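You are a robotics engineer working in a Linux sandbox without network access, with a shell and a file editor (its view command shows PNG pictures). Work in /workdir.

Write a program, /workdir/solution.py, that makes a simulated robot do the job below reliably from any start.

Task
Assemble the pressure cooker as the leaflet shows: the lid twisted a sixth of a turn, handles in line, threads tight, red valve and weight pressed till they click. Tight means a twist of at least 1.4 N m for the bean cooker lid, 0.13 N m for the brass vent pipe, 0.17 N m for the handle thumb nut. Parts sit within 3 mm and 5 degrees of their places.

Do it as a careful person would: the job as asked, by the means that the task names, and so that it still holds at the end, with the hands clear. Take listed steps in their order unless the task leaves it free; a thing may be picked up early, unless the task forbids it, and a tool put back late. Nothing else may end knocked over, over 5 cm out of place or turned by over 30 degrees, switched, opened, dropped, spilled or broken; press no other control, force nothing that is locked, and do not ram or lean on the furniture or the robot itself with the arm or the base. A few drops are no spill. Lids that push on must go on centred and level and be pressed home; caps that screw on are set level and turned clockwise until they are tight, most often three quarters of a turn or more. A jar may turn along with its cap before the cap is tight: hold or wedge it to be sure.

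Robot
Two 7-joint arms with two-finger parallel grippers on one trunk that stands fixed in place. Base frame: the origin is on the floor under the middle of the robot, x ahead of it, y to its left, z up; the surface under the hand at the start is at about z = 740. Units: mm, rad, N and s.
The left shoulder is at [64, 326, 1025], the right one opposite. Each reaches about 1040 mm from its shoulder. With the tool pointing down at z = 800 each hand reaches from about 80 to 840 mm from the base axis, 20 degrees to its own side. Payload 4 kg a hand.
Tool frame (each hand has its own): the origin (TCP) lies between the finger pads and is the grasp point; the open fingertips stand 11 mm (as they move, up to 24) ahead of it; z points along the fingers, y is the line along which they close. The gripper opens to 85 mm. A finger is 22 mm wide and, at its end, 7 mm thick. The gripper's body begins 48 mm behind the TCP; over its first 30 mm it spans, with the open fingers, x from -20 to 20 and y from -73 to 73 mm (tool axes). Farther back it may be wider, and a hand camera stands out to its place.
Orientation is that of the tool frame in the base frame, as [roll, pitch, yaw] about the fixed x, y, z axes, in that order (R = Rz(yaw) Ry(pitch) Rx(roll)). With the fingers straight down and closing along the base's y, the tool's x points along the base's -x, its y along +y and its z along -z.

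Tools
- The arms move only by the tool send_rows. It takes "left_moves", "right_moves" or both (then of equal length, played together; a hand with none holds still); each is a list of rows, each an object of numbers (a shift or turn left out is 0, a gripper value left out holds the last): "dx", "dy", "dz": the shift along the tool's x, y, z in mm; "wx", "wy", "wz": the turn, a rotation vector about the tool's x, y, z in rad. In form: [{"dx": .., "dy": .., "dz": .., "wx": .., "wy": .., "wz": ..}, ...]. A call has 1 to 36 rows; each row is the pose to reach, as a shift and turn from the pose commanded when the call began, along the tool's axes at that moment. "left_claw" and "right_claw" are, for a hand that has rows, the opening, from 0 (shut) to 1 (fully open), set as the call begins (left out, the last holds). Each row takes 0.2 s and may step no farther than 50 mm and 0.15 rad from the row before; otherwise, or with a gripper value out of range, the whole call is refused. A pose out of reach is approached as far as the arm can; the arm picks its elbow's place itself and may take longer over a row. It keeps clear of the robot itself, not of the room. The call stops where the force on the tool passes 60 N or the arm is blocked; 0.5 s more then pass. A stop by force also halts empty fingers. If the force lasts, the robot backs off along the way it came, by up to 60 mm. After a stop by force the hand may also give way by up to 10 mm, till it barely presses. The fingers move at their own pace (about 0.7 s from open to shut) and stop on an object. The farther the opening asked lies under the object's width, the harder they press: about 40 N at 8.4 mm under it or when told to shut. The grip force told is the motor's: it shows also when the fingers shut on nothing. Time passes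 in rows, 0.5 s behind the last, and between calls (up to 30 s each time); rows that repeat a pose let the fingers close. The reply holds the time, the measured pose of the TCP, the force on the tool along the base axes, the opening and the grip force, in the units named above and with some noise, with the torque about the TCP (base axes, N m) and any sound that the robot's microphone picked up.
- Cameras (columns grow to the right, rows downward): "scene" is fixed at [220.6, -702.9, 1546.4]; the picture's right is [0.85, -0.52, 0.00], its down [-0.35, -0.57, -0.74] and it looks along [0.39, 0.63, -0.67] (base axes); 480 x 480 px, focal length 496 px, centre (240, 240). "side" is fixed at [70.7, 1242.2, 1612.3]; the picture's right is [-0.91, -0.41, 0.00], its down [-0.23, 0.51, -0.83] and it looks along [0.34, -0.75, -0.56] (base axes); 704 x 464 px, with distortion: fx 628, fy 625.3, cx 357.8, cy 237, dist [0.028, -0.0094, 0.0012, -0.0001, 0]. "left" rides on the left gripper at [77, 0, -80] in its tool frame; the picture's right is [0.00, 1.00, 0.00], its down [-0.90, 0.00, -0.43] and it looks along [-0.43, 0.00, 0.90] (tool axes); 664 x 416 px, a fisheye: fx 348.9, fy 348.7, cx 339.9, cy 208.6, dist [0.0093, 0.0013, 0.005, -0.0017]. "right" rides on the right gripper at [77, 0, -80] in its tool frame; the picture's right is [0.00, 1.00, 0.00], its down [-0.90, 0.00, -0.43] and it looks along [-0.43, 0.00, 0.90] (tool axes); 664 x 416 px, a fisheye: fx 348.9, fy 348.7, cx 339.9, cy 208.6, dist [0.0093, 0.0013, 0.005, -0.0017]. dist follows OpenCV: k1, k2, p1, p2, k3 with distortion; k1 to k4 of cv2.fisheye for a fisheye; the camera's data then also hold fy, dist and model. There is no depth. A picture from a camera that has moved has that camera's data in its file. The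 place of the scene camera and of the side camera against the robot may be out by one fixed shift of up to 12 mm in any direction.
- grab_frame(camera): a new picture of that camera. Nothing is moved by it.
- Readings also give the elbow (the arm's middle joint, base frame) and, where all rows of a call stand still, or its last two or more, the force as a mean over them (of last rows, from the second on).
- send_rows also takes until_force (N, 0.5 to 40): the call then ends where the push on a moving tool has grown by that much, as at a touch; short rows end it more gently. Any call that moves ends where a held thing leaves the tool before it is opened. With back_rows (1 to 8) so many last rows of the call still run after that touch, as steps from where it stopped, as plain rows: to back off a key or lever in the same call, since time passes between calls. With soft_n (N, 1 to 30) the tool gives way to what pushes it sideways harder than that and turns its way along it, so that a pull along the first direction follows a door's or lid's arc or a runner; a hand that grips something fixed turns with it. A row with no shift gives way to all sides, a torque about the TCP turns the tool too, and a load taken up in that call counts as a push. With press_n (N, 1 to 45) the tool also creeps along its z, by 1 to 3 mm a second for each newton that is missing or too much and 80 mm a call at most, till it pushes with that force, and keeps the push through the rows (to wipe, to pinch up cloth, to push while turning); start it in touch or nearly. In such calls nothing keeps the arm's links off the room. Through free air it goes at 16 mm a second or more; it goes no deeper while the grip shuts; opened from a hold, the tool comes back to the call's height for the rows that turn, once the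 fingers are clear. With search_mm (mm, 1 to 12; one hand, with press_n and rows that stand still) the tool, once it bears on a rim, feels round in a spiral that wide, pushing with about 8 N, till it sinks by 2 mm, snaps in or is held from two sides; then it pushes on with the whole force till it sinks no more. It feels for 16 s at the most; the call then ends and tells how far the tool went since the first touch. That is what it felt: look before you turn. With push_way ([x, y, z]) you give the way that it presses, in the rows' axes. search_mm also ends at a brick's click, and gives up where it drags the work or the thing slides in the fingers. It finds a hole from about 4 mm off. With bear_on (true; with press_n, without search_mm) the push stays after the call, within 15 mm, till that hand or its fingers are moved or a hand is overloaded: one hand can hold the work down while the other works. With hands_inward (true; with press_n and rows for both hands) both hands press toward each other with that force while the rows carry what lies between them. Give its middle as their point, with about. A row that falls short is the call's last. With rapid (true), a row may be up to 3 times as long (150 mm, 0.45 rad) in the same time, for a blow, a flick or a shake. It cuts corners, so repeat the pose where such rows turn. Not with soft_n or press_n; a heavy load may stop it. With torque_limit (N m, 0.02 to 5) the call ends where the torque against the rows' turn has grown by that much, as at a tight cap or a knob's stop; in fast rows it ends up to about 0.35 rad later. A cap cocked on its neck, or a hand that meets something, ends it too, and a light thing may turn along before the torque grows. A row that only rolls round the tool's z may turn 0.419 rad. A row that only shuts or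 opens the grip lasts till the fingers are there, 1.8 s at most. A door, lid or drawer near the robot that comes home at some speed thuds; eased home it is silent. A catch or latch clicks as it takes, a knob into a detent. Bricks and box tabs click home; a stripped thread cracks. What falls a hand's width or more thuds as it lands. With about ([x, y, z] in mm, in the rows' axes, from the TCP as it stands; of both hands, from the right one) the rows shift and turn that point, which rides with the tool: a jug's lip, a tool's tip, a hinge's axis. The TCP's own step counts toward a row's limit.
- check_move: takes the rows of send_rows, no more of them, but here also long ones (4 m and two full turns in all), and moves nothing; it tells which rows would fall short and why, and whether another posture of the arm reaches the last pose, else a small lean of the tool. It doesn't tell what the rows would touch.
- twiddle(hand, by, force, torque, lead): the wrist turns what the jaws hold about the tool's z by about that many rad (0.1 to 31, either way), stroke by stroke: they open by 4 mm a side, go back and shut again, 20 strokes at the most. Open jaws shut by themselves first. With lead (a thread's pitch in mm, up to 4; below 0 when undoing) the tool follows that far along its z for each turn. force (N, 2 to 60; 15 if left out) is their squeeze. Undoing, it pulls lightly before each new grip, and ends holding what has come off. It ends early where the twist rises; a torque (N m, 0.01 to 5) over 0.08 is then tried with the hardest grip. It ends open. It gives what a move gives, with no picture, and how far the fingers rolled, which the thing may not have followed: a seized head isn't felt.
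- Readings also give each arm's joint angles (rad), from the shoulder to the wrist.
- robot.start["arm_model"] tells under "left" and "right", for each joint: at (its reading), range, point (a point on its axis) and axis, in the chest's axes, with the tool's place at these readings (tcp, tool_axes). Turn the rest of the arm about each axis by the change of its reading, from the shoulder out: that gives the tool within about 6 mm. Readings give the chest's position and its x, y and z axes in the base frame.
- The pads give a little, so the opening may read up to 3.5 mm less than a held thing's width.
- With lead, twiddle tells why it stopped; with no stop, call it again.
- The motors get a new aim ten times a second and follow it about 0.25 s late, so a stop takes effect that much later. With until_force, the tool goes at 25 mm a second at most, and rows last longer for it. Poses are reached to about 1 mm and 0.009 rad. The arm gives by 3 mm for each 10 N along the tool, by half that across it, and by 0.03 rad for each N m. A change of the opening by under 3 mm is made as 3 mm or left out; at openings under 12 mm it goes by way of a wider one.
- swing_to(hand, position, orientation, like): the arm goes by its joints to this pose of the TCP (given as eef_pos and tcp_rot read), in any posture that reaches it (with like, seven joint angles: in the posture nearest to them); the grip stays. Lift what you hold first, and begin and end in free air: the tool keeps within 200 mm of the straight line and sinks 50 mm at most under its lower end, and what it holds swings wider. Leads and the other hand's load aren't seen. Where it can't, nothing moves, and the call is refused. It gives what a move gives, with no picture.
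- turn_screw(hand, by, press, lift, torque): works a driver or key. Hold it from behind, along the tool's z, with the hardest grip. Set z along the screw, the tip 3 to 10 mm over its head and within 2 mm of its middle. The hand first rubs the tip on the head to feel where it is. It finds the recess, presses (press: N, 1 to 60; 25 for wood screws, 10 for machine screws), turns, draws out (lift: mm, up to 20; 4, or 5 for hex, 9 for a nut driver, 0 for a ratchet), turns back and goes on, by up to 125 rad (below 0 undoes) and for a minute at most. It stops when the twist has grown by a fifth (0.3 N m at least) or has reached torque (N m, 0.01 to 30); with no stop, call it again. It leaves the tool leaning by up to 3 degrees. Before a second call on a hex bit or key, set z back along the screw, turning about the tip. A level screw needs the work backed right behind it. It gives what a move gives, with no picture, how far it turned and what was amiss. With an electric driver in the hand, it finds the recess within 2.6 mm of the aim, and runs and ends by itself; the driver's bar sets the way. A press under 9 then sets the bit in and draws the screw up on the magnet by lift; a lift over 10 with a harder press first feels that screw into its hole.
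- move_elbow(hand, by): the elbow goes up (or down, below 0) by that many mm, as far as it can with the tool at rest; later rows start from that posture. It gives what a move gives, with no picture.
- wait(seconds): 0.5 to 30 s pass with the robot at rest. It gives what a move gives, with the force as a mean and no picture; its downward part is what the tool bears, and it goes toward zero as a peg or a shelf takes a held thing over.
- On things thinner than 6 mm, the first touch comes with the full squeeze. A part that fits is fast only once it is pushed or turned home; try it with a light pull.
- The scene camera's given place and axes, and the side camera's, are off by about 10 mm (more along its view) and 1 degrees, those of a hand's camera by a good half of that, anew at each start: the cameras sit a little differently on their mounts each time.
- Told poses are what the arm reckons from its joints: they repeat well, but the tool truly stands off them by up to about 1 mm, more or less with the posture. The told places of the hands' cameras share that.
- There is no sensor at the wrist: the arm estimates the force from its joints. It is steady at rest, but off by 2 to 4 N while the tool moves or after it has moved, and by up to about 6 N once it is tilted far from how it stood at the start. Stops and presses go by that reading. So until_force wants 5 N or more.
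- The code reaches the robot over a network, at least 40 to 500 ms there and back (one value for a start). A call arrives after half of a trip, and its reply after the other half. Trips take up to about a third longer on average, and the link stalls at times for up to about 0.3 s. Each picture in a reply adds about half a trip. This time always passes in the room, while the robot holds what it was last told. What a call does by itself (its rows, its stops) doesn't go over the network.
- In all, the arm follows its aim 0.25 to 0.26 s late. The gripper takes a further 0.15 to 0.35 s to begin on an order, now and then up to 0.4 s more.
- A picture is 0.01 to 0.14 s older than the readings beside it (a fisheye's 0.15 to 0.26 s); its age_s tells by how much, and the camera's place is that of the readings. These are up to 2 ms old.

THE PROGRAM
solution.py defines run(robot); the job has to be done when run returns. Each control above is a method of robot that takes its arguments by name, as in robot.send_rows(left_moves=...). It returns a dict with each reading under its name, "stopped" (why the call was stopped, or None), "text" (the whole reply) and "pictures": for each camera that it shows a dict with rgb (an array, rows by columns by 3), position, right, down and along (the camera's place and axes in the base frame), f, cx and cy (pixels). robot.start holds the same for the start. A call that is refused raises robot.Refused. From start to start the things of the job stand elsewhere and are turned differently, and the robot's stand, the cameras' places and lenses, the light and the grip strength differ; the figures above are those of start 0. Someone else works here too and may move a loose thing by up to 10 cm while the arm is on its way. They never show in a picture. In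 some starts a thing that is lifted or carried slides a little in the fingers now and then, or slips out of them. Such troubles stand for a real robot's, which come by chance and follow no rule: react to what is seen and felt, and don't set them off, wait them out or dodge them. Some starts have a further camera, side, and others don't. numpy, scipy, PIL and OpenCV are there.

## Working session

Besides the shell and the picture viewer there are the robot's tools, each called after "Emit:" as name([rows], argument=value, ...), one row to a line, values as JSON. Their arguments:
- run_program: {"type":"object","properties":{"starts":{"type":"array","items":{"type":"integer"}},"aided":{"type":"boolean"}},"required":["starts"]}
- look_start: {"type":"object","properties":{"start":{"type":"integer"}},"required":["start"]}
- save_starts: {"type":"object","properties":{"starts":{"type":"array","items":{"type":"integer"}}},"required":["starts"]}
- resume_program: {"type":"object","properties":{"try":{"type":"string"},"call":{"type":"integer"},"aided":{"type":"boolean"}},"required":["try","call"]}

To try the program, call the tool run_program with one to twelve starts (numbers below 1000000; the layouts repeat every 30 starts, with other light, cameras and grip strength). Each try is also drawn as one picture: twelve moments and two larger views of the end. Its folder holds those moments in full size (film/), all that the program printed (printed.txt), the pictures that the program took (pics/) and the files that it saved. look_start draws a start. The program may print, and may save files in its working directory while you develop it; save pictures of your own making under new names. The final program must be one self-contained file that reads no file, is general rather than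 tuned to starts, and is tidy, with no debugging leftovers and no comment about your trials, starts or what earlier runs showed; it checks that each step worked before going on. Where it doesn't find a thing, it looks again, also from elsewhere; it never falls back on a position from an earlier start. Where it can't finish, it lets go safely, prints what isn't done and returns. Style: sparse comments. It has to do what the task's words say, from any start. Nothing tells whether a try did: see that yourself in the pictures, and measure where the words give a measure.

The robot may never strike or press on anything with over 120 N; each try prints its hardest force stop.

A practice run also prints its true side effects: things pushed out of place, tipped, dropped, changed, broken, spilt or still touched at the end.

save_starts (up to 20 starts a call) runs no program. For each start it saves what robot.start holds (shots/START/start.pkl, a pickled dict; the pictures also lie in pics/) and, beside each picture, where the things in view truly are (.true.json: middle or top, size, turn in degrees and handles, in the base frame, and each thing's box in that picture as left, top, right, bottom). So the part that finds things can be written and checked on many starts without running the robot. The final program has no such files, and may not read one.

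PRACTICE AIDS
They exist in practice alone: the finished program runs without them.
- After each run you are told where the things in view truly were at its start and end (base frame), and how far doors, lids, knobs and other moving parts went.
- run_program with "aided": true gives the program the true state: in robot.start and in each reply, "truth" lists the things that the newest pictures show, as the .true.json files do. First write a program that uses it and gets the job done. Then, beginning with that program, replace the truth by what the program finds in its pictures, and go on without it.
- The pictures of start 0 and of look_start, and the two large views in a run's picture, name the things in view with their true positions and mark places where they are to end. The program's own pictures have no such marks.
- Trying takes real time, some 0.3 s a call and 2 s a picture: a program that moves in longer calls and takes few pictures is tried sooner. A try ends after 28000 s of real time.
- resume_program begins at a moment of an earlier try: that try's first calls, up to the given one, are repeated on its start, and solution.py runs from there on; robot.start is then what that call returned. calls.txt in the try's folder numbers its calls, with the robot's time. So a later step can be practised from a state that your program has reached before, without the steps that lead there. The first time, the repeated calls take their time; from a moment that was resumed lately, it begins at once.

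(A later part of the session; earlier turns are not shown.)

View /tmp/a.png

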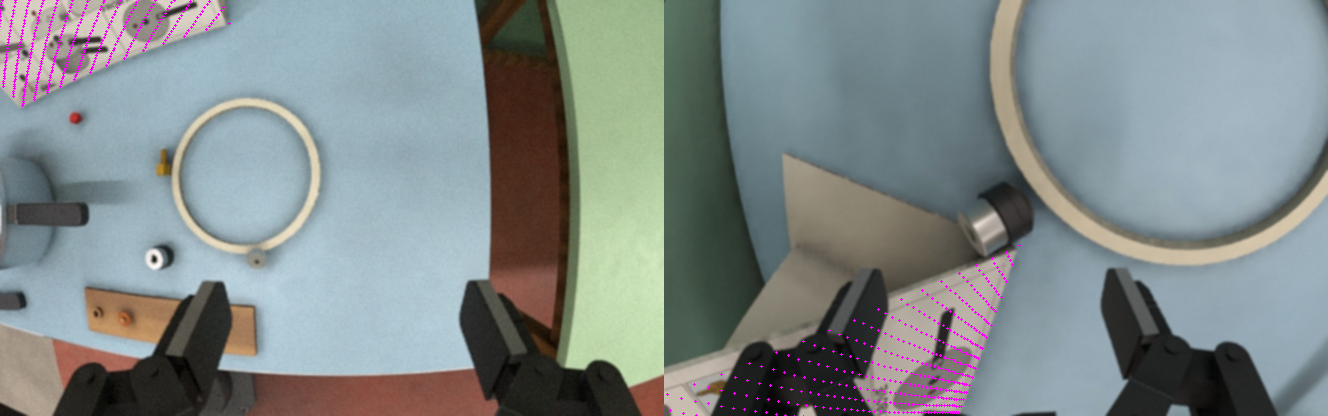

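```bash
cd /workdir; wc -l dev/p*.py; cat dev/p8_handle.py
```

```text
  106 dev/p1_geom.py
  105 dev/p2_shape.py
  220 dev/p3_view.py
  138 dev/p4_models.py
  192 dev/p5_arm.py
  169 dev/p6_scene.py
  131 dev/p7_look.py
  271 dev/p8_handle.py
  394 dev/p9_job.py
 1726 total


# ---------------------------------------------------------------- gripping

# How a thing is gripped: its width there, the heights between which the pads bear on it, the height of the
# fingertips when it is taken from straight above, and how far from its axis that is, along and across the jaws.
Hold = collections.namedtuple("Hold", "width low high tips along across")
HOLDS = {
    "pot": Hold(15, 113, 123, 89, 0, 94), "ring": Hold(10, 0, 9.5, 2.5, 0, 93), "lid": Hold(7.2, 41.5, 53, 43.2, 0, 0),
    "handle": Hold(29.8, 0, 17.6, 2.5, 30, 0), "weight": Hold(31.6, 13.8, 27.5, 9, 0, 0),
    "valve": Hold(17.5, 7.4, 17.7, 9.5, 0, 0), "pipe": Hold(19, 0, 14, 2.5, 0, 0),
    "washer": Hold(22.4, 0, 2.7, 2, 0, 0), "nut": Hold(24.4, 0, 11.8, 2.5, 0, 0),
}
PLUMB = ("pot", "nut", "valve", "washer", "pipe")
Load = collections.namedtuple("Load", "name pose width")
Plan = collections.namedtuple("Plan", "arm grip width opening final")


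def righted(name, pose):
    """The same pose with its axis upward, if the thing looks alike from both ends."""
    if name in ("nut", "washer") and pose.axis[2] < 0:
        return pose.turned(pose.R[:, 0] * math.pi, middle(name, pose))
    return pose


def pad_frames(name):
    """The places of the jaws' middle on a thing, with y along the line of closing."""
    hold = HOLDS[name]
    for yaw in np.arange(0, 360, 180 if name == "handle" else 15) * DEG:
        for across in {hold.across, -hold.across}:
            yield level([hold.along, 0, 0], yaw) @ hand([0, across, 0], 0)


def plain_grips(name, pose):
    """Grips from above on a standing thing. What would tip under a push or twist is taken with a plumb hand."""
    hold = HOLDS[name]
    tips, centre = hold.tips, UP * (hold.low + hold.high) / 2
    for frame in pad_frames(name) if pose.tilt < 4 * DEG else ():
        for pitch in (0,) if name in PLUMB else (0, 20 * DEG):
            tool = (frame + UP * (tips + tip_reach(hold.width))).turned(frame.R[:, 1] * pitch, frame.p + centre)
            yield level(pose.p, pose.yaw) @ (tool + UP * (tips - lowest(tool, hold.width)))


def leaning_grips(name, pose):
    """Grips across a thing's axis or on its ends: the tool's pose, the width, and how deep it lies between the pads."""
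    hold, length = HOLDS[name], SHAPES[name].cloud[:, 2].max()
    if name in SMALL and 4 * DEG < pose.tilt < 176 * DEG:
        pose = Pose(pose.p, turn(UP * heading(pose.axis)) @ turn([0, pose.tilt, 0]))
    band = np.linspace(hold.low, hold.high, 7)[:, None] * UP
    ways = [(pose.R @ frame.R[:, 1], pose(frame.p + band), hold.width) for frame in pad_frames(name)]
    ways += [(pose.axis * side, pose([UP * length / 2] * 7), length) for side in (1, -1) if name in SMALL]
    for y, line, width in ways:
        down, tip = unit(y * y[2] - UP), tip_reach(width)
        for pitch in np.arange(-40, 60, 5) * DEG if abs(y[2]) < 0.3 else ():
            R = np.c_[np.cross(y, down), y, down] @ turn([0, pitch, 0])
            for x, depth in itertools.product((-5, 0, 5), (0, 2, 4, 6, 9)):
                tool = Pose(line[3] - R @ [x, 0, tip - depth], R)
                q = (line - tool.p) @ R
                deep = np.clip(np.minimum(11 - np.abs(q[:, 0]), tip - q[:, 2]), 0, 6).mean()
                if deep > 0.12 * (hold.high - hold.low) and lowest(tool, width + 14) > TABLE + 1.2:
                    yield tool, width, deep - 4 * (width != hold.width)


def landings(load, slack=0.0):
    """The pitches of the hand at which a load can be set down, and whether it then stands."""
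    name, held, width = load
    lean = math.atan2(held.axis[0], -held.axis[2])
    tilts = {"nut": (0, 180), "washer": (0, 180)}.get(name, (0, 90, -90) if name in SMALL else (0,))
    ways = [(wrap(lean - tilt * DEG), abs(tilt) != 90) for tilt in tilts]
    for pitch, stands in ways if abs(held.axis[1]) < 0.7 else [(0, False)]:
        tool = hand(UP, 0, pitch)
        bottom = (tool @ held)(SHAPES[name].cloud[::3])[:, 2].min()
        if abs(pitch / DEG - 8) < 49 + 2 * slack and (name == "washer" or lowest(tool, width + 14) + slack > bottom + 0.3):
            yield pitch, stands


def way_in(grip):
    """The way from which a grip is approached: as nearly from above as the jaws allow."""
    y = grip.R[:, 1]
    return unit(UP - y * y[2])


class Handler(Lookout):
    def __init__(self, robot):
        super().__init__(robot)
        self.reserved = np.zeros((0, 3))

    def best_grip(self, name, choices, final=False):
        """The best of the choices (worth, arm, tool pose, width) that is in reach and has room, or None."""
        others, own, plans = Obstacles(self.scene.points(name)), Obstacles(self.scene.cloud(name)), []
        for worth, arm, grip, width in sorted(choices, key=lambda c: -c[0]):
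            if plans and worth + 14 < max(plan[0] for plan in plans) or len(plans) > 60:
                break
            if not arm.reaches(grip, grip + UP * 25):
                continue
            for slack, opening in (2, width + 16), (0, width + 8):
                room = min(others.room(grip, gap, floor=0) for gap in (width, opening))
                if room > 1.2 and (name != "lid" or own.room(grip, opening) > 0.8):
                    above = min(others.room(grip + way_in(grip) * rise, opening) for rise in (20, 45, 80, 120))
                    if above > 2:
                        plans.append((worth + slack + 1.5 * min(room, above, 8), Plan(arm, grip, width, opening, final)))
        return max(plans, key=lambda plan: plan[0])[1] if plans else None

    def plan_take(self, name, seats):
        """A grip from above with which a thing can be brought to one of its seats."""
        pose = self.scene.poses[name] = righted(name, self.scene.poses[name])
        choices = [(-arm.strain(grip), arm, grip, HOLDS[name].width) for grip in plain_grips(name, pose) for arm in self.arms
                   if arm.reaches(grip) and self.best_seat(arm, grip.inv @ pose, seats)]
        return self.best_grip(name, choices, True)

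    @staticmethod
    def best_seat(arm, held, seats):
        """Of the poses that a load may be given, the one that the arm reaches with most ease, or None."""
        for seat in sorted(seats, key=lambda seat: arm.strain(seat @ held.inv)):
            if arm.reaches(seat @ held.inv, seat @ held.inv + UP * 45):
                return seat
        return None

    def plan_shift(self, name):
        """A grip with which a thing can be set down elsewhere, standing if that can be."""
        pose = self.scene.poses[name] = righted(name, self.scene.poses[name])
        arms = [arm for arm in self.arms if arm.span(pose.p) < 950]
        grips, choices = leaning_grips(name, pose), []
        if name == "washer" and pose.tilt < 4 * DEG:
            grips = [(grip, HOLDS[name].width, 0) for grip in plain_grips(name, pose)]
        for grip, width, deep in grips:
            ends = [100 * stands - 8 * abs(pitch) for pitch, stands in landings(Load(name, grip.inv @ pose, width))]
            if ends:
                worth = max(ends) + 6 * deep - 30 * abs(grip.R[2, 1])
                choices += [(worth - arm.strain(grip), arm, grip, width) for arm in arms]
        return self.best_grip(name, choices)

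    def reach_for(self, name, planner):
        """Plans a grip, has that arm look at the thing, plans anew and shuts the jaws on it. Gives the plan."""
        scene, looked = self.scene, None
        if name not in scene.poses:
            self.locate(name)
        for _ in range(6):
            plan = planner()
            if plan is None and looked:
                raise Trouble(f"no grip on the {name} was found")
            if plan is None or plan.arm is not looked:
                looked = plan.arm if plan else min(self.arms, key=lambda a: a.span(scene.poses[name].p))
                self.locate(name, looked)
                continue
            arm, grip, width, opening, _ = plan
            known, back = scene.poses[name], way_in(grip)
            self.travel(arm, raised(arm, grip + back * 45, 0), opening)
            view, score = arm.look(), scene.rate(name, known, self.views, spans=(2,))[1]
            if not scene.holds_still(name, known, view, score):
                looked = None
                continue
            pose = scene.rate(name, known, [*self.views, view], (1, 1, 0.5, 1e-4, 1e-4, 1e-3), (3, 2))[0]
            grip += pose.p - known.p
            arm.go(grip + back * 25, step=15)
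            if arm.move(grip, step=4, until_force=9)["stopped"] and norm(arm.pose.p - grip.p) > 2.5:
                raise Trouble(f"the fingers met something on their way to the {name}")
            if name == "washer" and pose.tilt < 4 * DEG:  # so thin that the fingers go past it or down to what it lies on
                arm.move(grip - UP * 7, step=1.5, until_force=5, settle=0)
            if abs(arm.jaws(0) - width) > 3.6:
                raise Trouble(f"the jaws missed the {name}")
            held, centre = arm.pose.inv @ pose, (grip.inv @ pose).p[1]
            arm.load = Load(name, held + np.array([0, centre - held.p[1], 0]), width)
            del scene.poses[name]
            return plan
        raise Trouble(f"the {name} did not stay in its place")

    def pick(self, name, planner):
        for other in self.scene.burdens(name) if name in self.scene.poses else ():
            if self.plan_shift(other):
                self.shift(other)
        plan = self.reach_for(name, planner)
        arm = plan.arm
        arm.go(arm.aim + way_in(arm.aim) * 20, raised(arm, arm.aim + way_in(arm.aim) * 45, 0), step=10)
        if not self.holds(arm):
            raise Trouble(f"the {name} slipped out")
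        return plan

    @staticmethod
    def holds(arm):
        return arm.load is not None and arm.gap > arm.load.width - 4.5

    def check_load(self, arm):
        """Sees how far the load has slid or tipped between the pads."""
        name, held, width = arm.load
        view, shape = arm.look(), SHAPES[name]
        slack = {"ring": (2, 0.3, 3, 0.03, 0.03, 1e-4), "lid": (0.5, 0.1, 3, 0.01, 0.02, 0.05),
                 "handle": (0.5, 0.05, 3, 1e-4, 0.02, 0.003)}.get(name, (0.03, 0.03, 3, 1e-4, 0.002, 1e-4))
        pose = scan(shape, arm.pose @ held, [view], np.arange(-11, 8, 0.5)[:, None] * UP)[1]
        pose, score = fit(shape, pose, [view], slack, (4, 3, 2), frame=level(UP, arm.pose.yaw).R)
        if not self.holds(arm) or score < 0.2:
            raise Trouble(f"the {name} is not held as it was taken")
        arm.load = Load(name, arm.pose.inv @ pose, width)
        return arm.load.pose

    def places(self, arm, takers):
        """Tool poses that set the load down in a free place where a taker reaches it, the best first."""
        name, held, width = arm.load
        cloud, taken = SHAPES[name].cloud, cKDTree(np.r_[self.scene.points(), self.reserved][:, :2])
        spots = grid((300, 15), (750, 15)) + [600, 0]
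        spans = np.array([np.linalg.norm(spots - a.shoulder[:2], axis=1) for a in (arm, *takers)])
        strain = np.abs(spans[0] - 500) / 8 + np.maximum(spans[1:].min(0) - 600, 0)
        strain += np.linalg.norm(spots - arm.aim.p[:2], axis=1) / 15
        for pitch, stands in sorted(landings(arm.load, 1.5), key=lambda t: (not t[1], abs(t[0]))) + [(0, False)]:
            ranked = []
            for yaw in np.arange(0, 360, 30) * DEG:
                tool = hand([0, 0, 0], yaw, pitch)
                bottom = min((tool @ held)(cloud)[:, 2].min(), lowest(tool, width + 14))
                tool -= at(middle(name, tool @ held), bottom - TABLE)
                outline = (tool @ held)(cloud[::len(cloud) // (12 if name in SMALL else 150)])[:, :2] + spots[:, None]
                inside = np.minimum(outline - self.table[0], self.table[1] - outline).min((1, 2))
                good = np.flatnonzero((inside > 12) & (spans[0] < 720) & (spans[1:].min(0) < 680))
                free = np.minimum(taken.query(outline[good], distance_upper_bound=90)[0].min(1), 2 * inside[good])
                bearings = np.arctan2(*(spots[good] - arm.shoulder[:2]).T[::-1])
                slant = 10 * np.abs(wrap(yaw - bearings))
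                if not stands:
                    slant += 60 * np.abs(np.abs(wrap(heading((tool @ held).axis) - bearings)) - 100 * DEG)
                costs = strain[good] + slant - 2 * np.minimum(free, 80 if name in SMALL else 35)
                ranked += [(cost, tool + at(spots[k], 0)) for cost, k, f in zip(costs, good, free) if f > 8]
            yield from (tool for _, tool in sorted(ranked, key=lambda t: t[0])[:1500])

    def put(self, arm, takers=None):
        """Sets the load down on the table."""
        name, held, width = arm.load
        obstacles, opening = Obstacles(self.scene.points()), width + 14
        for tool in self.places(arm, takers or [arm]):
            if arm.reaches(tool, tool + UP * 50) and all(
                    obstacles.room(tool + UP * rise, opening, arm.load, 0) > 7 for rise in (0, 40, 80)):
                break
        else:
            raise Trouble(f"there is no free place for the {name}")
        self.travel(arm, tool + UP * 35)
        arm.go(tool + UP * 14, step=10)
        arm.move(tool - UP * 3, step=2, until_force=5, settle=0)
        self.release(arm, opening, tool @ held)

    def release(self, arm, opening, pose):
        self.scene.poses[arm.load.name], arm.load = pose, None
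        arm.jaws(opening)
        arm.go(arm.aim + UP * 20, raised(arm, arm.aim + UP * 50, 0), step=12)

    def shift(self, name, takers=None):
        self.put(self.pick(name, lambda: self.plan_shift(name)).arm, takers)

    def fetch(self, name, seats):
        """Takes a thing from straight above, after standing it up within reach if need be. Gives the arm."""
        helds = [grip.inv @ seats[0] for grip in plain_grips(name, seats[0])][:4]
        takers = [arm for arm in self.arms if any(self.best_seat(arm, held, seats) for held in helds)] or self.arms
        for _ in range(6):
            plan = self.pick(name, lambda: self.plan_take(name, seats) or self.plan_shift(name))
            if plan.final:
                return plan.arm
            self.put(plan.arm, takers)
        raise Trouble(f"the {name} could not be stood up")

    def recover(self):
        """Frees the hands after a step has gone wrong."""
        for arm in self.arms:
            arm.rest()
            if arm.load and self.holds(arm) and arm.load.name != "pot":
                arm.move(raised(arm, arm.pose + UP * 40, 0), step=10, until_force=25)
                self.put(arm)
            elif norm(arm.aim.p - arm.home.p) > 5:
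                if arm.load:
                    name, lost, arm.load = arm.load.name, arm.pose @ arm.load.pose, None
                    ground = self.scene.ground(name, lost.p) if name in SMALL else TABLE
                    self.scene.poses[name] = level(at(lost.p, ground), lost.yaw)
                arm.jaws(min(85, max(arm.gap + 14, 30)))
                arm.move(arm.pose + UP * 20, raised(arm, arm.pose + UP * 60, 0), step=10)
        for arm in self.arms:
            self.park(arm)
```

```bash
cd /workdir; cat dev/p9_job.py | head -420
```

```text
# ---------------------------------------------------------------- the job

LID_TURN, LID_TORQUE = 60 * DEG, 2.1
SNAPPING = {"valve": (12, 20, 30), "weight": (12, 20)}  # the forces that a grip passes on without sliding far
SAG = 0.12  # the arm gives sideways under a push, so the push leans the other way
AHEAD = np.array([10.0, 0, 0])

# Where a part goes on the lid: how far along it, the height of the rim or stud that it must pass, how much lower it
# has surely done so, its height at home, and the twist with which it is screwed on.
Seat = collections.namedtuple("Seat", "x top entry home torque")
SEATS = {
    "handle": Seat(STUD_X, 65.7, 6, PLATE_TOP, 0), "nut": Seat(STUD_X, 65.7, 3, 53.4, 0.26),
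    "valve": Seat(SOCKET_X, 39.1, -2, 31.5, 0), "washer": Seat(0, 53, 3, BOSS_TOP, 0),
    "pipe": Seat(0, 53, 2.3, 44.3, 0.24), "weight": Seat(0, 80.3, 6, 58.5, 0),
}
PROBES = [(0, 0), (0, 4), (0, 0)] + [r * way(a * DEG)[:2] for r, step in ((1.3, 60), (2.5, 40)) for a in range(0, 360, step)]


def seat_poses(place, any_yaw=True):
    return [place @ level([0, 0, 0], yaw) for yaw in np.arange(0, 360, 15 if any_yaw else 360) * DEG]


def bracket_grip(lid):
    return hand(lid([72, 0, 28.5 + tip_reach(21)]), lid.yaw)


def pot_grip(pot):
    return hand(pot([222, 0, 104]), pot.yaw, -25 * DEG)


def handle_grip(lid):
    return hand(lid([225, 0, 55]), lid.yaw, -35 * DEG)


class Assembly(Handler):
    @property
    def host(self):
        """What stands for the pot: the lid, once the two are one."""
        return "lid" if "pot" in self.scene.joined else "pot"

    @staticmethod
    def can_mount(arm, name, pot, pitch=20 * DEG):
        p = pot([SEATS[name].x, 0, LID_Z + SEATS[name].home + HOLDS[name].tips + 70])
        return arm.reaches(hand(p, arm.bearing(p), 0 if name in PLUMB else pitch))

    def workable(self, pot):
        """Whether the arms reach all that is left to do on a pot that stands so."""
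        grips = [bracket_grip(pot @ level(UP * LID_Z, yaw)) + UP * 25 for yaw in (LID_TURN, 0)]
        if self.host == "pot" and not (self.left.reaches(*grips) and self.right.reaches(pot_grip(pot) + UP * 50)):
            return False
        screwed = [name for name, seat in SEATS.items() if seat.torque and name not in self.scene.joined]
        if not all(self.can_mount(self.left, name, pot) and self.right.reaches(handle_grip(pot) + UP * (LID_Z + 55))
                   for name in screwed):
            return False
        return all(any(self.can_mount(arm, name, pot) for arm in self.arms) for name in SEATS if name not in self.scene.joined)

    def hindrances(self, now, goal, others):
        """What sliding the pot to a goal costs, and the things that are to be taken out of its way first."""
        shift, cost, blockers = (goal.p - now.p)[:2], 0, []
        for name, points in others.items():
            off = points[:, :2] - now.p[:2]
            along = np.clip(off @ shift / (shift @ shift + 1e-9), 0, 1)
            swept = np.linalg.norm(off - along[:, None] * shift, axis=1).min()
            hit = swept < min(104, np.linalg.norm(off, axis=1).min() - 1)
            if name in SEATS:
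                x, y, _ = goal.inv(self.scene.poses[name]([HOLDS[name].along, 0, 0]))
                hit |= min(math.hypot(x, y) - 107, math.hypot(max(abs(x - 175) - 70, 0), y) - 15) < 68
                arm = min(self.arms, key=lambda arm: arm.span(points[0]))
                cost += 200 * (not self.can_mount(arm, name, goal + AHEAD)) + 15 * (not self.can_mount(arm, name, goal, 0))
            if hit:
                cost += {"board": 3000, "lid": 300, "ring": 300}.get(name, 60)
                blockers += [name] * (name != "board")
        return cost, blockers

    def plan_pot(self):
        """The best place for the pot, and the things to be taken out of its way."""
        scene, best = self.scene, (math.inf, None, [])
        now = level(at(scene.poses[self.host].p, TABLE), scene.poses[self.host].yaw)
        others = {name: scene.cloud(name)[::3] for name in scene.poses if name != self.host}
        moves = grid((260, 13), (220, 13), (30 * (self.host == "pot"), 15))
        efforts = 0.3 * np.hypot(*moves.T[:2]) + 2 * np.abs(moves[:, 2]) + 150 * moves.any(1)
        for effort, (x, y, yaw) in zip(np.sort(efforts), moves[np.argsort(efforts)]):
            goal = level(now.p + [x, y, 0], now.yaw + yaw * DEG)
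            if effort < best[0] and goal.p[0] > self.table[0, 0] + 85 and self.workable(goal + AHEAD * (effort > 0)):
                cost, blockers = self.hindrances(now, goal, others)
                best = min(best, (effort + cost, goal, blockers), key=lambda plan: plan[0])
        if best[1] is None:
            raise Trouble("there is no place for the pot that both arms reach")
        return best[1:]

    def plan_drag(self, goal):
        """A grip at the side that leads when the pot is slid."""
        name, pose, choices = self.host, self.scene.poses[self.host], []
        for grip, arm in itertools.product(plain_grips(name, pose), self.arms):
            end = (goal + UP * (pose.p[2] - TABLE)) @ pose.inv @ grip
            side = unit(at(end.p - goal.p, 0))
            if side @ way(goal.yaw) < 0.7 and arm.reaches(end, end + UP * 50):
                choices.append((40 * side @ unit(at(goal.p - pose.p, 0)) - arm.strain(grip), arm, grip, HOLDS[name].width))
        return self.best_grip(name, choices)

    def place_pot(self):
        """Slides the pot to where both arms can work on it."""
        scene, name = self.scene, self.host
        if name not in scene.poses:
            self.locate(name)
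        for _ in range(4):
            goal, blockers = self.plan_pot()
            shift = at(goal.p - scene.poses[name].p, 0)
            self.reserved = np.concatenate([goal(SHAPES["pot"].cloud[::4]) - shift * s for s in np.linspace(0, 1, 6)])
            for other in blockers:
                if self.plan_shift(other):
                    self.shift(other)
            self.reserved = self.reserved[:0]
            if norm(shift) < 1 and abs(wrap(goal.yaw - scene.poses[name].yaw)) < DEG:
                return
            plan = self.reach_for(name, lambda: self.plan_drag(goal))
            arm, held = plan.arm, plan.arm.load.pose
            arm.move((goal + UP * ((arm.aim @ held).p[2] - TABLE)) @ held.inv, step=5, pivot=held.p, until_force=25)
            self.release(arm, plan.width + 20, arm.pose @ held)
            self.locate(name)
        raise Trouble("the pot did not stay where it was put")

    def ready_pot(self):
        pose = self.scene.poses.get(self.host) or self.locate(self.host)
        if not self.workable(level(at(pose.p, TABLE), pose.yaw)):
            self.place_pot()
        return self.scene.poses[self.host]

    def aim_load(self, arm, seats, height):
        """Brings the load over one of its seats. Gives the tool pose that puts it there."""
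        for _ in range(2):
            seat = self.best_seat(arm, arm.load.pose, seats)
            if seat is None:
                raise Trouble(f"the place of the {arm.load.name} is out of reach")
            self.travel(arm, raised(arm, seat @ arm.load.pose.inv + UP * height, 0))
            before, held = arm.load.pose, self.check_load(arm)
            if norm(before.p - held.p) < 3:
                break
        return seat @ held.inv

    def feel(self, arm, tools, top, entry):
        """Lowers the load gently at one tool pose after the other till it passes what lies top above it."""
        tops = []
        for tool in tools:
            arm.approach(tool + UP * (max(tops, default=top) + 3))
            arm.move(tool - UP * 3, step=1.5, until_force=6, settle=0)
            height = arm.pose.p[2] - tool.p[2]
            if not self.holds(arm):
                break
            if height < max(tops, default=top) - entry:
                return height
            tops.append(height)
            arm.go(arm.aim + UP * 5, step=5)
        raise Trouble(f"the {arm.load.name} did not go on")

    def seal(self):
        scene = self.scene
        arm = self.fetch("ring", seat_poses(self.ready_pot() + UP * POT_LEDGE))
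        pot = self.locate("pot", arm)
        tool = self.aim_load(arm, seat_poses(pot + UP * POT_LEDGE), 35)
        tool += UP * max(0.5, pot.p[2] + POT_TOP + 0.8 - lowest(tool, arm.gap))
        arm.approach(tool + UP * 9)
        arm.move(tool, step=1.5, until_force=6)
        self.release(arm, 22, pot + UP * POT_LEDGE)
        pot = self.locate("pot", arm)
        ring, score = scene.rate("ring", pot + UP * POT_LEDGE, self.views, FREE)
        scene.poses["ring"] = ring
        if score < 0.15 or ring.tilt > 1.2 * DEG or norm(ring.p - pot.p - UP * POT_LEDGE) > 2.5:
            raise Trouble("the ring does not lie on the ledge")
        scene.attach("ring", "pot")

    def lid_is_on(self):
        lid, pot = self.scene.poses.get("lid"), self.scene.poses.get("pot")
        return bool(lid and pot) and norm((lid.p - pot.p)[:2]) < 4 and abs(lid.p[2] - pot.p[2] - LID_Z) < 3.5

    def set_lid(self):
        self.ready_pot()
        seat = self.locate("pot", self.left) @ level(UP * LID_Z, LID_TURN)
        arm = self.fetch("lid", [seat])
        tool = self.aim_load(arm, [seat], 35)
        tools = [tool.turned(UP * yaw * DEG) + np.r_[shift, 0] for shift, yaw in
                 (((0, 0), 0), ((0, 0), 2), ((0, 0), -2), ((2, 0), 0), ((-2, 0), 0), ((0, 2), 0), ((0, -2), 0))]
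        self.feel(arm, tools, 7, 3.5)
        self.release(arm, 25, arm.pose @ arm.load.pose)

    def view_closed_pot(self):
        """Finds the lid, and the pot under it by its handle. Gives the angle from the one to the other."""
        scene, pot = self.scene, self.scene.poses["pot"]
        lid = self.locate("lid", self.left, [70, -40 * math.sin(scene.poses["lid"].yaw - pot.yaw), 115])
        if abs(lid.p[2] - TABLE - LID_Z) < 3.5:
            poses = [level(at(lid.p, TABLE), pot.yaw + yaw * DEG) for yaw in (0, -2, 2, -4, 4)]
            slack = (0.3, 0.3, 0.3, 1e-4, 1e-4, 0.1)
            scene.poses["pot"] = max((scene.rate("pot", pose, self.views, slack) for pose in poses), key=lambda t: t[1])[0]
        if not self.lid_is_on():
            raise Trouble("the lid does not sit on the pot")
        return wrap(lid.yaw - scene.poses["pot"].yaw)

    def clamp(self, arm, name, grip_of, width):
        """Shuts a hand on the closed pot, at a place given by the pose of the lid or the pot."""
        known = self.scene.poses[name]
        self.travel(arm, raised(arm, grip_of(known) + UP * 55, 0), width + 22, alone=arm is self.right)
        pose, score = self.scene.rate(name, known, [arm.look()], (2, 2, 0.1, 1e-4, 1e-4, 0.02), (6, 3, 2))
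        grip = grip_of(pose if name == "lid" and score > KINDS[name].least else known)
        arm.go(grip + UP * 35, step=15)
        arm.move(grip, step=4, until_force=9)
        if norm(arm.pose.p - grip.p) > 3 or abs(arm.jaws(0) - width) > 4:
            raise Trouble(f"the {arm.name} hand has no hold on the {name}")

    def unclamp(self, opening):
        self.left.jaws(opening)
        self.right.jaws(52)
        for arm in self.arms:
            arm.go(arm.aim + UP * 25, raised(arm, arm.aim + UP * 60, 0), step=12)

    def twist_lid(self):
        """The right hand holds the pot by its handle while the left one turns the lid by its bracket."""
        scene, left = self.scene, self.left
        self.clamp(self.right, "pot", pot_grip, 29)
        self.clamp(left, "lid", bracket_grip, 21)
        lid, tight = scene.poses["lid"], False
        to_go, about = wrap(lid.yaw - scene.poses["pot"].yaw), left.pose.inv(at(lid.p, left.pose.p[2]))
        while to_go > -0.3 and not tight:
            step, more = 0.14 if to_go > 0.45 else 0.05, {"press_n": 8} if to_go > 0.65 else {}
            reply = left.send([row(vector=UP * step / 2)] + [row(vector=UP * step)] * 5, about=about.tolist(), **more)
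            twist = left.read("moment")[2] + np.cross(left.pose.p - lid.p, left.read("mean force"))[2] / 1000
            to_go, tight = to_go - step, abs(twist) > LID_TORQUE
            if reply["stopped"]:
                break
        scene.poses["lid"] = level(lid.p, scene.poses["pot"].yaw + max(to_go, 0))
        self.unclamp(58)
        return tight

    def close(self):
        if not self.lid_is_on():
            self.set_lid()
        self.view_closed_pot()
        if not (self.twist_lid() and abs(self.view_closed_pot()) < 3.5 * DEG):
            raise Trouble("the lid is not tight with the handles in line")
        self.scene.attach("pot", "lid")

    def miss(self, name):
        """How far a part is beside its seat and above it."""
        lid, pose, seat = self.scene.poses.get("lid"), self.scene.poses.get(name), SEATS[name]
        if not (lid and pose):
            return math.inf, math.inf
        pose = lid.inv @ righted(name, pose)
        askew = pose.tilt > 5 * DEG or name == "handle" and abs(pose.yaw) > 3 * DEG
        return math.inf if askew else math.hypot(pose.p[0] - seat.x, pose.p[1]), pose.p[2] - seat.home

    def insert(self, name):
        """Brings a part onto its stud or into its socket. Gives the arm, which still holds it."""
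        seat = SEATS[name]
        home, top = level([seat.x, 0, seat.home]), seat.top - seat.home
        arm = self.fetch(name, seat_poses(self.ready_pot() @ home, name != "handle"))
        lid = self.locate("lid", arm, [seat.x + HOLDS[name].along, 0, seat.top + 10 + HOLDS[name].tips])
        tool = self.aim_load(arm, seat_poses(lid @ home, name != "handle"), top + 14)
        height = self.feel(arm, [tool + level(UP, tool.yaw).R[:, :2] @ probe for probe in PROBES], top, seat.entry)
        if name == "handle" and height > 5:
            tool = Pose(at(arm.pose.p, tool.p[2]), tool.R)
            tools = [tool.turned(UP * yaw * DEG, lid(home.p)) for yaw in (1, -1, 2, -2, 3, -3)]
            self.feel(arm, tools, height, 5)
        return arm

    def twiddle(self, arm, by):
        """Runs a thread down lightly. Tells whether it has met resistance."""
        stopped = self.link.call("twiddle", hand=arm.name, by=by, force=15, torque=0.08, lead=1.0)["stopped"]
        arm.aim = arm.pose
        return bool(stopped)

    @staticmethod
    def wrench(arm, torque, opening):
        """One firm stroke in small steps. Tells whether the twist has grown by the torque."""
        def step():
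            arm.send([row(vector=UP * 0.05)] * 3)
            return arm.read("moment")[2]

        arm.go(hand(arm.aim.p, arm.bearing(arm.aim.p) + 0.9), opening=opening)
        idle = np.mean([step() for _ in range(5)])
        arm.jaws(0)
        twists = [idle] * 2
        while len(twists) < 30 and np.mean(twists[-3:]) < idle + torque:
            twists.append(step())
        arm.jaws(opening)
        return np.mean(twists[-3:]) >= idle + torque

    def press(self, arm, forces):
        """Presses down ever harder till there is a click, and eases off."""
        push = (unit(-UP - SAG * way(arm.bearing(arm.aim.p))) @ arm.aim.R).tolist()
        for force in forces:
            if not self.link.clicked:
                arm.rest(6, press_n=force, push_way=push)
        arm.rest(6, press_n=2, push_way=push)

    def fasten(self, arm):
        """Starts the load's thread or presses it in, if it needs that, and lets go."""
        name = arm.load.name
        seat, home = SEATS[name], self.scene.poses["lid"] @ level([SEATS[name].x, 0, SEATS[name].home])
        if seat.torque:
            self.twiddle(arm, 10)
        elif name in SNAPPING:
            self.link.clicked = False
            self.press(arm, SNAPPING[name])
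        self.release(arm, HOLDS[name].width + 16, home + UP * 3 * bool(seat.torque))

    def push_home(self, name, arm):
        """Presses on a part's top with shut fingers."""
        top = self.scene.poses[name]([0, 0, SHAPES[name].cloud[:, 2].max() + tip_reach(0)])
        tool = hand(top, arm.bearing(top))
        self.travel(arm, raised(arm, tool + UP * 35, 0), 0)
        arm.approach(tool + UP * 5)
        arm.move(tool - UP * 3, step=1.5, until_force=6, settle=0)
        self.press(arm, (12, 20, 30, 38, 45))
        arm.go(raised(arm, arm.aim + UP * 40, 0), step=12)

    def view_part(self, name, arm):
        """Finds a part that should be on its seat."""
        scene, seat = self.scene, SEATS[name]
        home = self.locate("lid", arm, [seat.x, 0, seat.top + 25]) @ level([seat.x, 0, seat.home])
        lifts = np.arange(0, seat.top - seat.home, 0.5)[:, None] * UP
        tries = [scan(SHAPES[name], pose, self.views, lifts) for pose in seat_poses(home, name == "pipe")[:4]]
        slack = FREE if name == "handle" else (1, 1, 2, 1e-4, 1e-4, 0.3)
        pose, score = scene.rate(name, max(tries, key=lambda t: t[0])[1], self.views, slack, (4, 3, 2))
        if score > 0.2:
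            scene.poses[name] = pose
        else:
            self.locate(name)

    def tighten(self, name):
        """The right hand holds the cooker by the lid's handle while the left one screws a part tight."""
        scene, seat, hold = self.scene, SEATS[name], HOLDS[name]
        height = seat.home + self.miss(name)[1] + hold.tips + tip_reach(hold.width)
        self.clamp(self.right, "lid", handle_grip, 30)
        self.clamp(self.left, "lid", lambda lid: hand(lid([seat.x, 0, height]), self.left.bearing(lid.p)), hold.width)
        tight = any(self.twiddle(self.left, 20) and self.wrench(self.left, seat.torque, hold.width + 16) for _ in range(5))
        scene.poses[name] = scene.poses["lid"] @ level([seat.x, 0, seat.home])
        self.unclamp(hold.width + 16)
        if not tight:
            raise Trouble(f"the {name} did not get tight")

    def is_on(self, name):
        beside, above = self.miss(name)
        return beside < 2.5 and above < SEATS[name].top - SEATS[name].home + 0.5

    def is_home(self, name):
        beside, above = self.miss(name)
        return beside < 2 and abs(above) < 1.8

    def mount(self, name):
        seat, arm = SEATS[name], self.left
        if max(np.abs(self.miss(name))) < 40:
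            self.view_part(name, arm)
        if not (self.is_on(name) if seat.torque or name in SNAPPING else self.is_home(name)):
            arm = self.insert(name)
            self.fasten(arm)
            self.view_part(name, arm)
        if self.is_on(name) and seat.torque:
            self.tighten(name)
            self.view_part(name, self.left)
        if self.is_on(name) and name in SNAPPING and not (self.link.clicked and self.is_home(name)):
            self.link.clicked = False
            self.push_home(name, arm)
            self.view_part(name, arm)
        if not self.is_home(name):
            raise Trouble(f"the {name} is not home")
        self.scene.attach(name, "lid")
        self.link.clicked = False

    def attempt(self, step):
        """Carries out a step, anew if it goes wrong. Tells whether it worked."""
        for _ in range(8):
            try:
                step()
                return True
            except Trouble as trouble:
                print(f"Setback: {trouble}.")
            try:
                self.recover()
            except Trouble as trouble:
                print(f"Setback: {trouble}.")
        return False


def run(robot):
    job = Assembly(robot)
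    steps = [("finding the parts", job.survey), ("placing the pot", job.place_pot), ("the ring", job.seal),
             ("the lid", job.close)] + [(f"the {name}", functools.partial(job.mount, name)) for name in SEATS]
    steps.append(("taking the hands away", job.recover))
    for k, (_, step) in enumerate(steps):
        if not job.attempt(step):
            print("Not done: " + ", ".join(what for what, _ in steps[k:]) + ".")
            return
    print("The cooker is assembled.")
```

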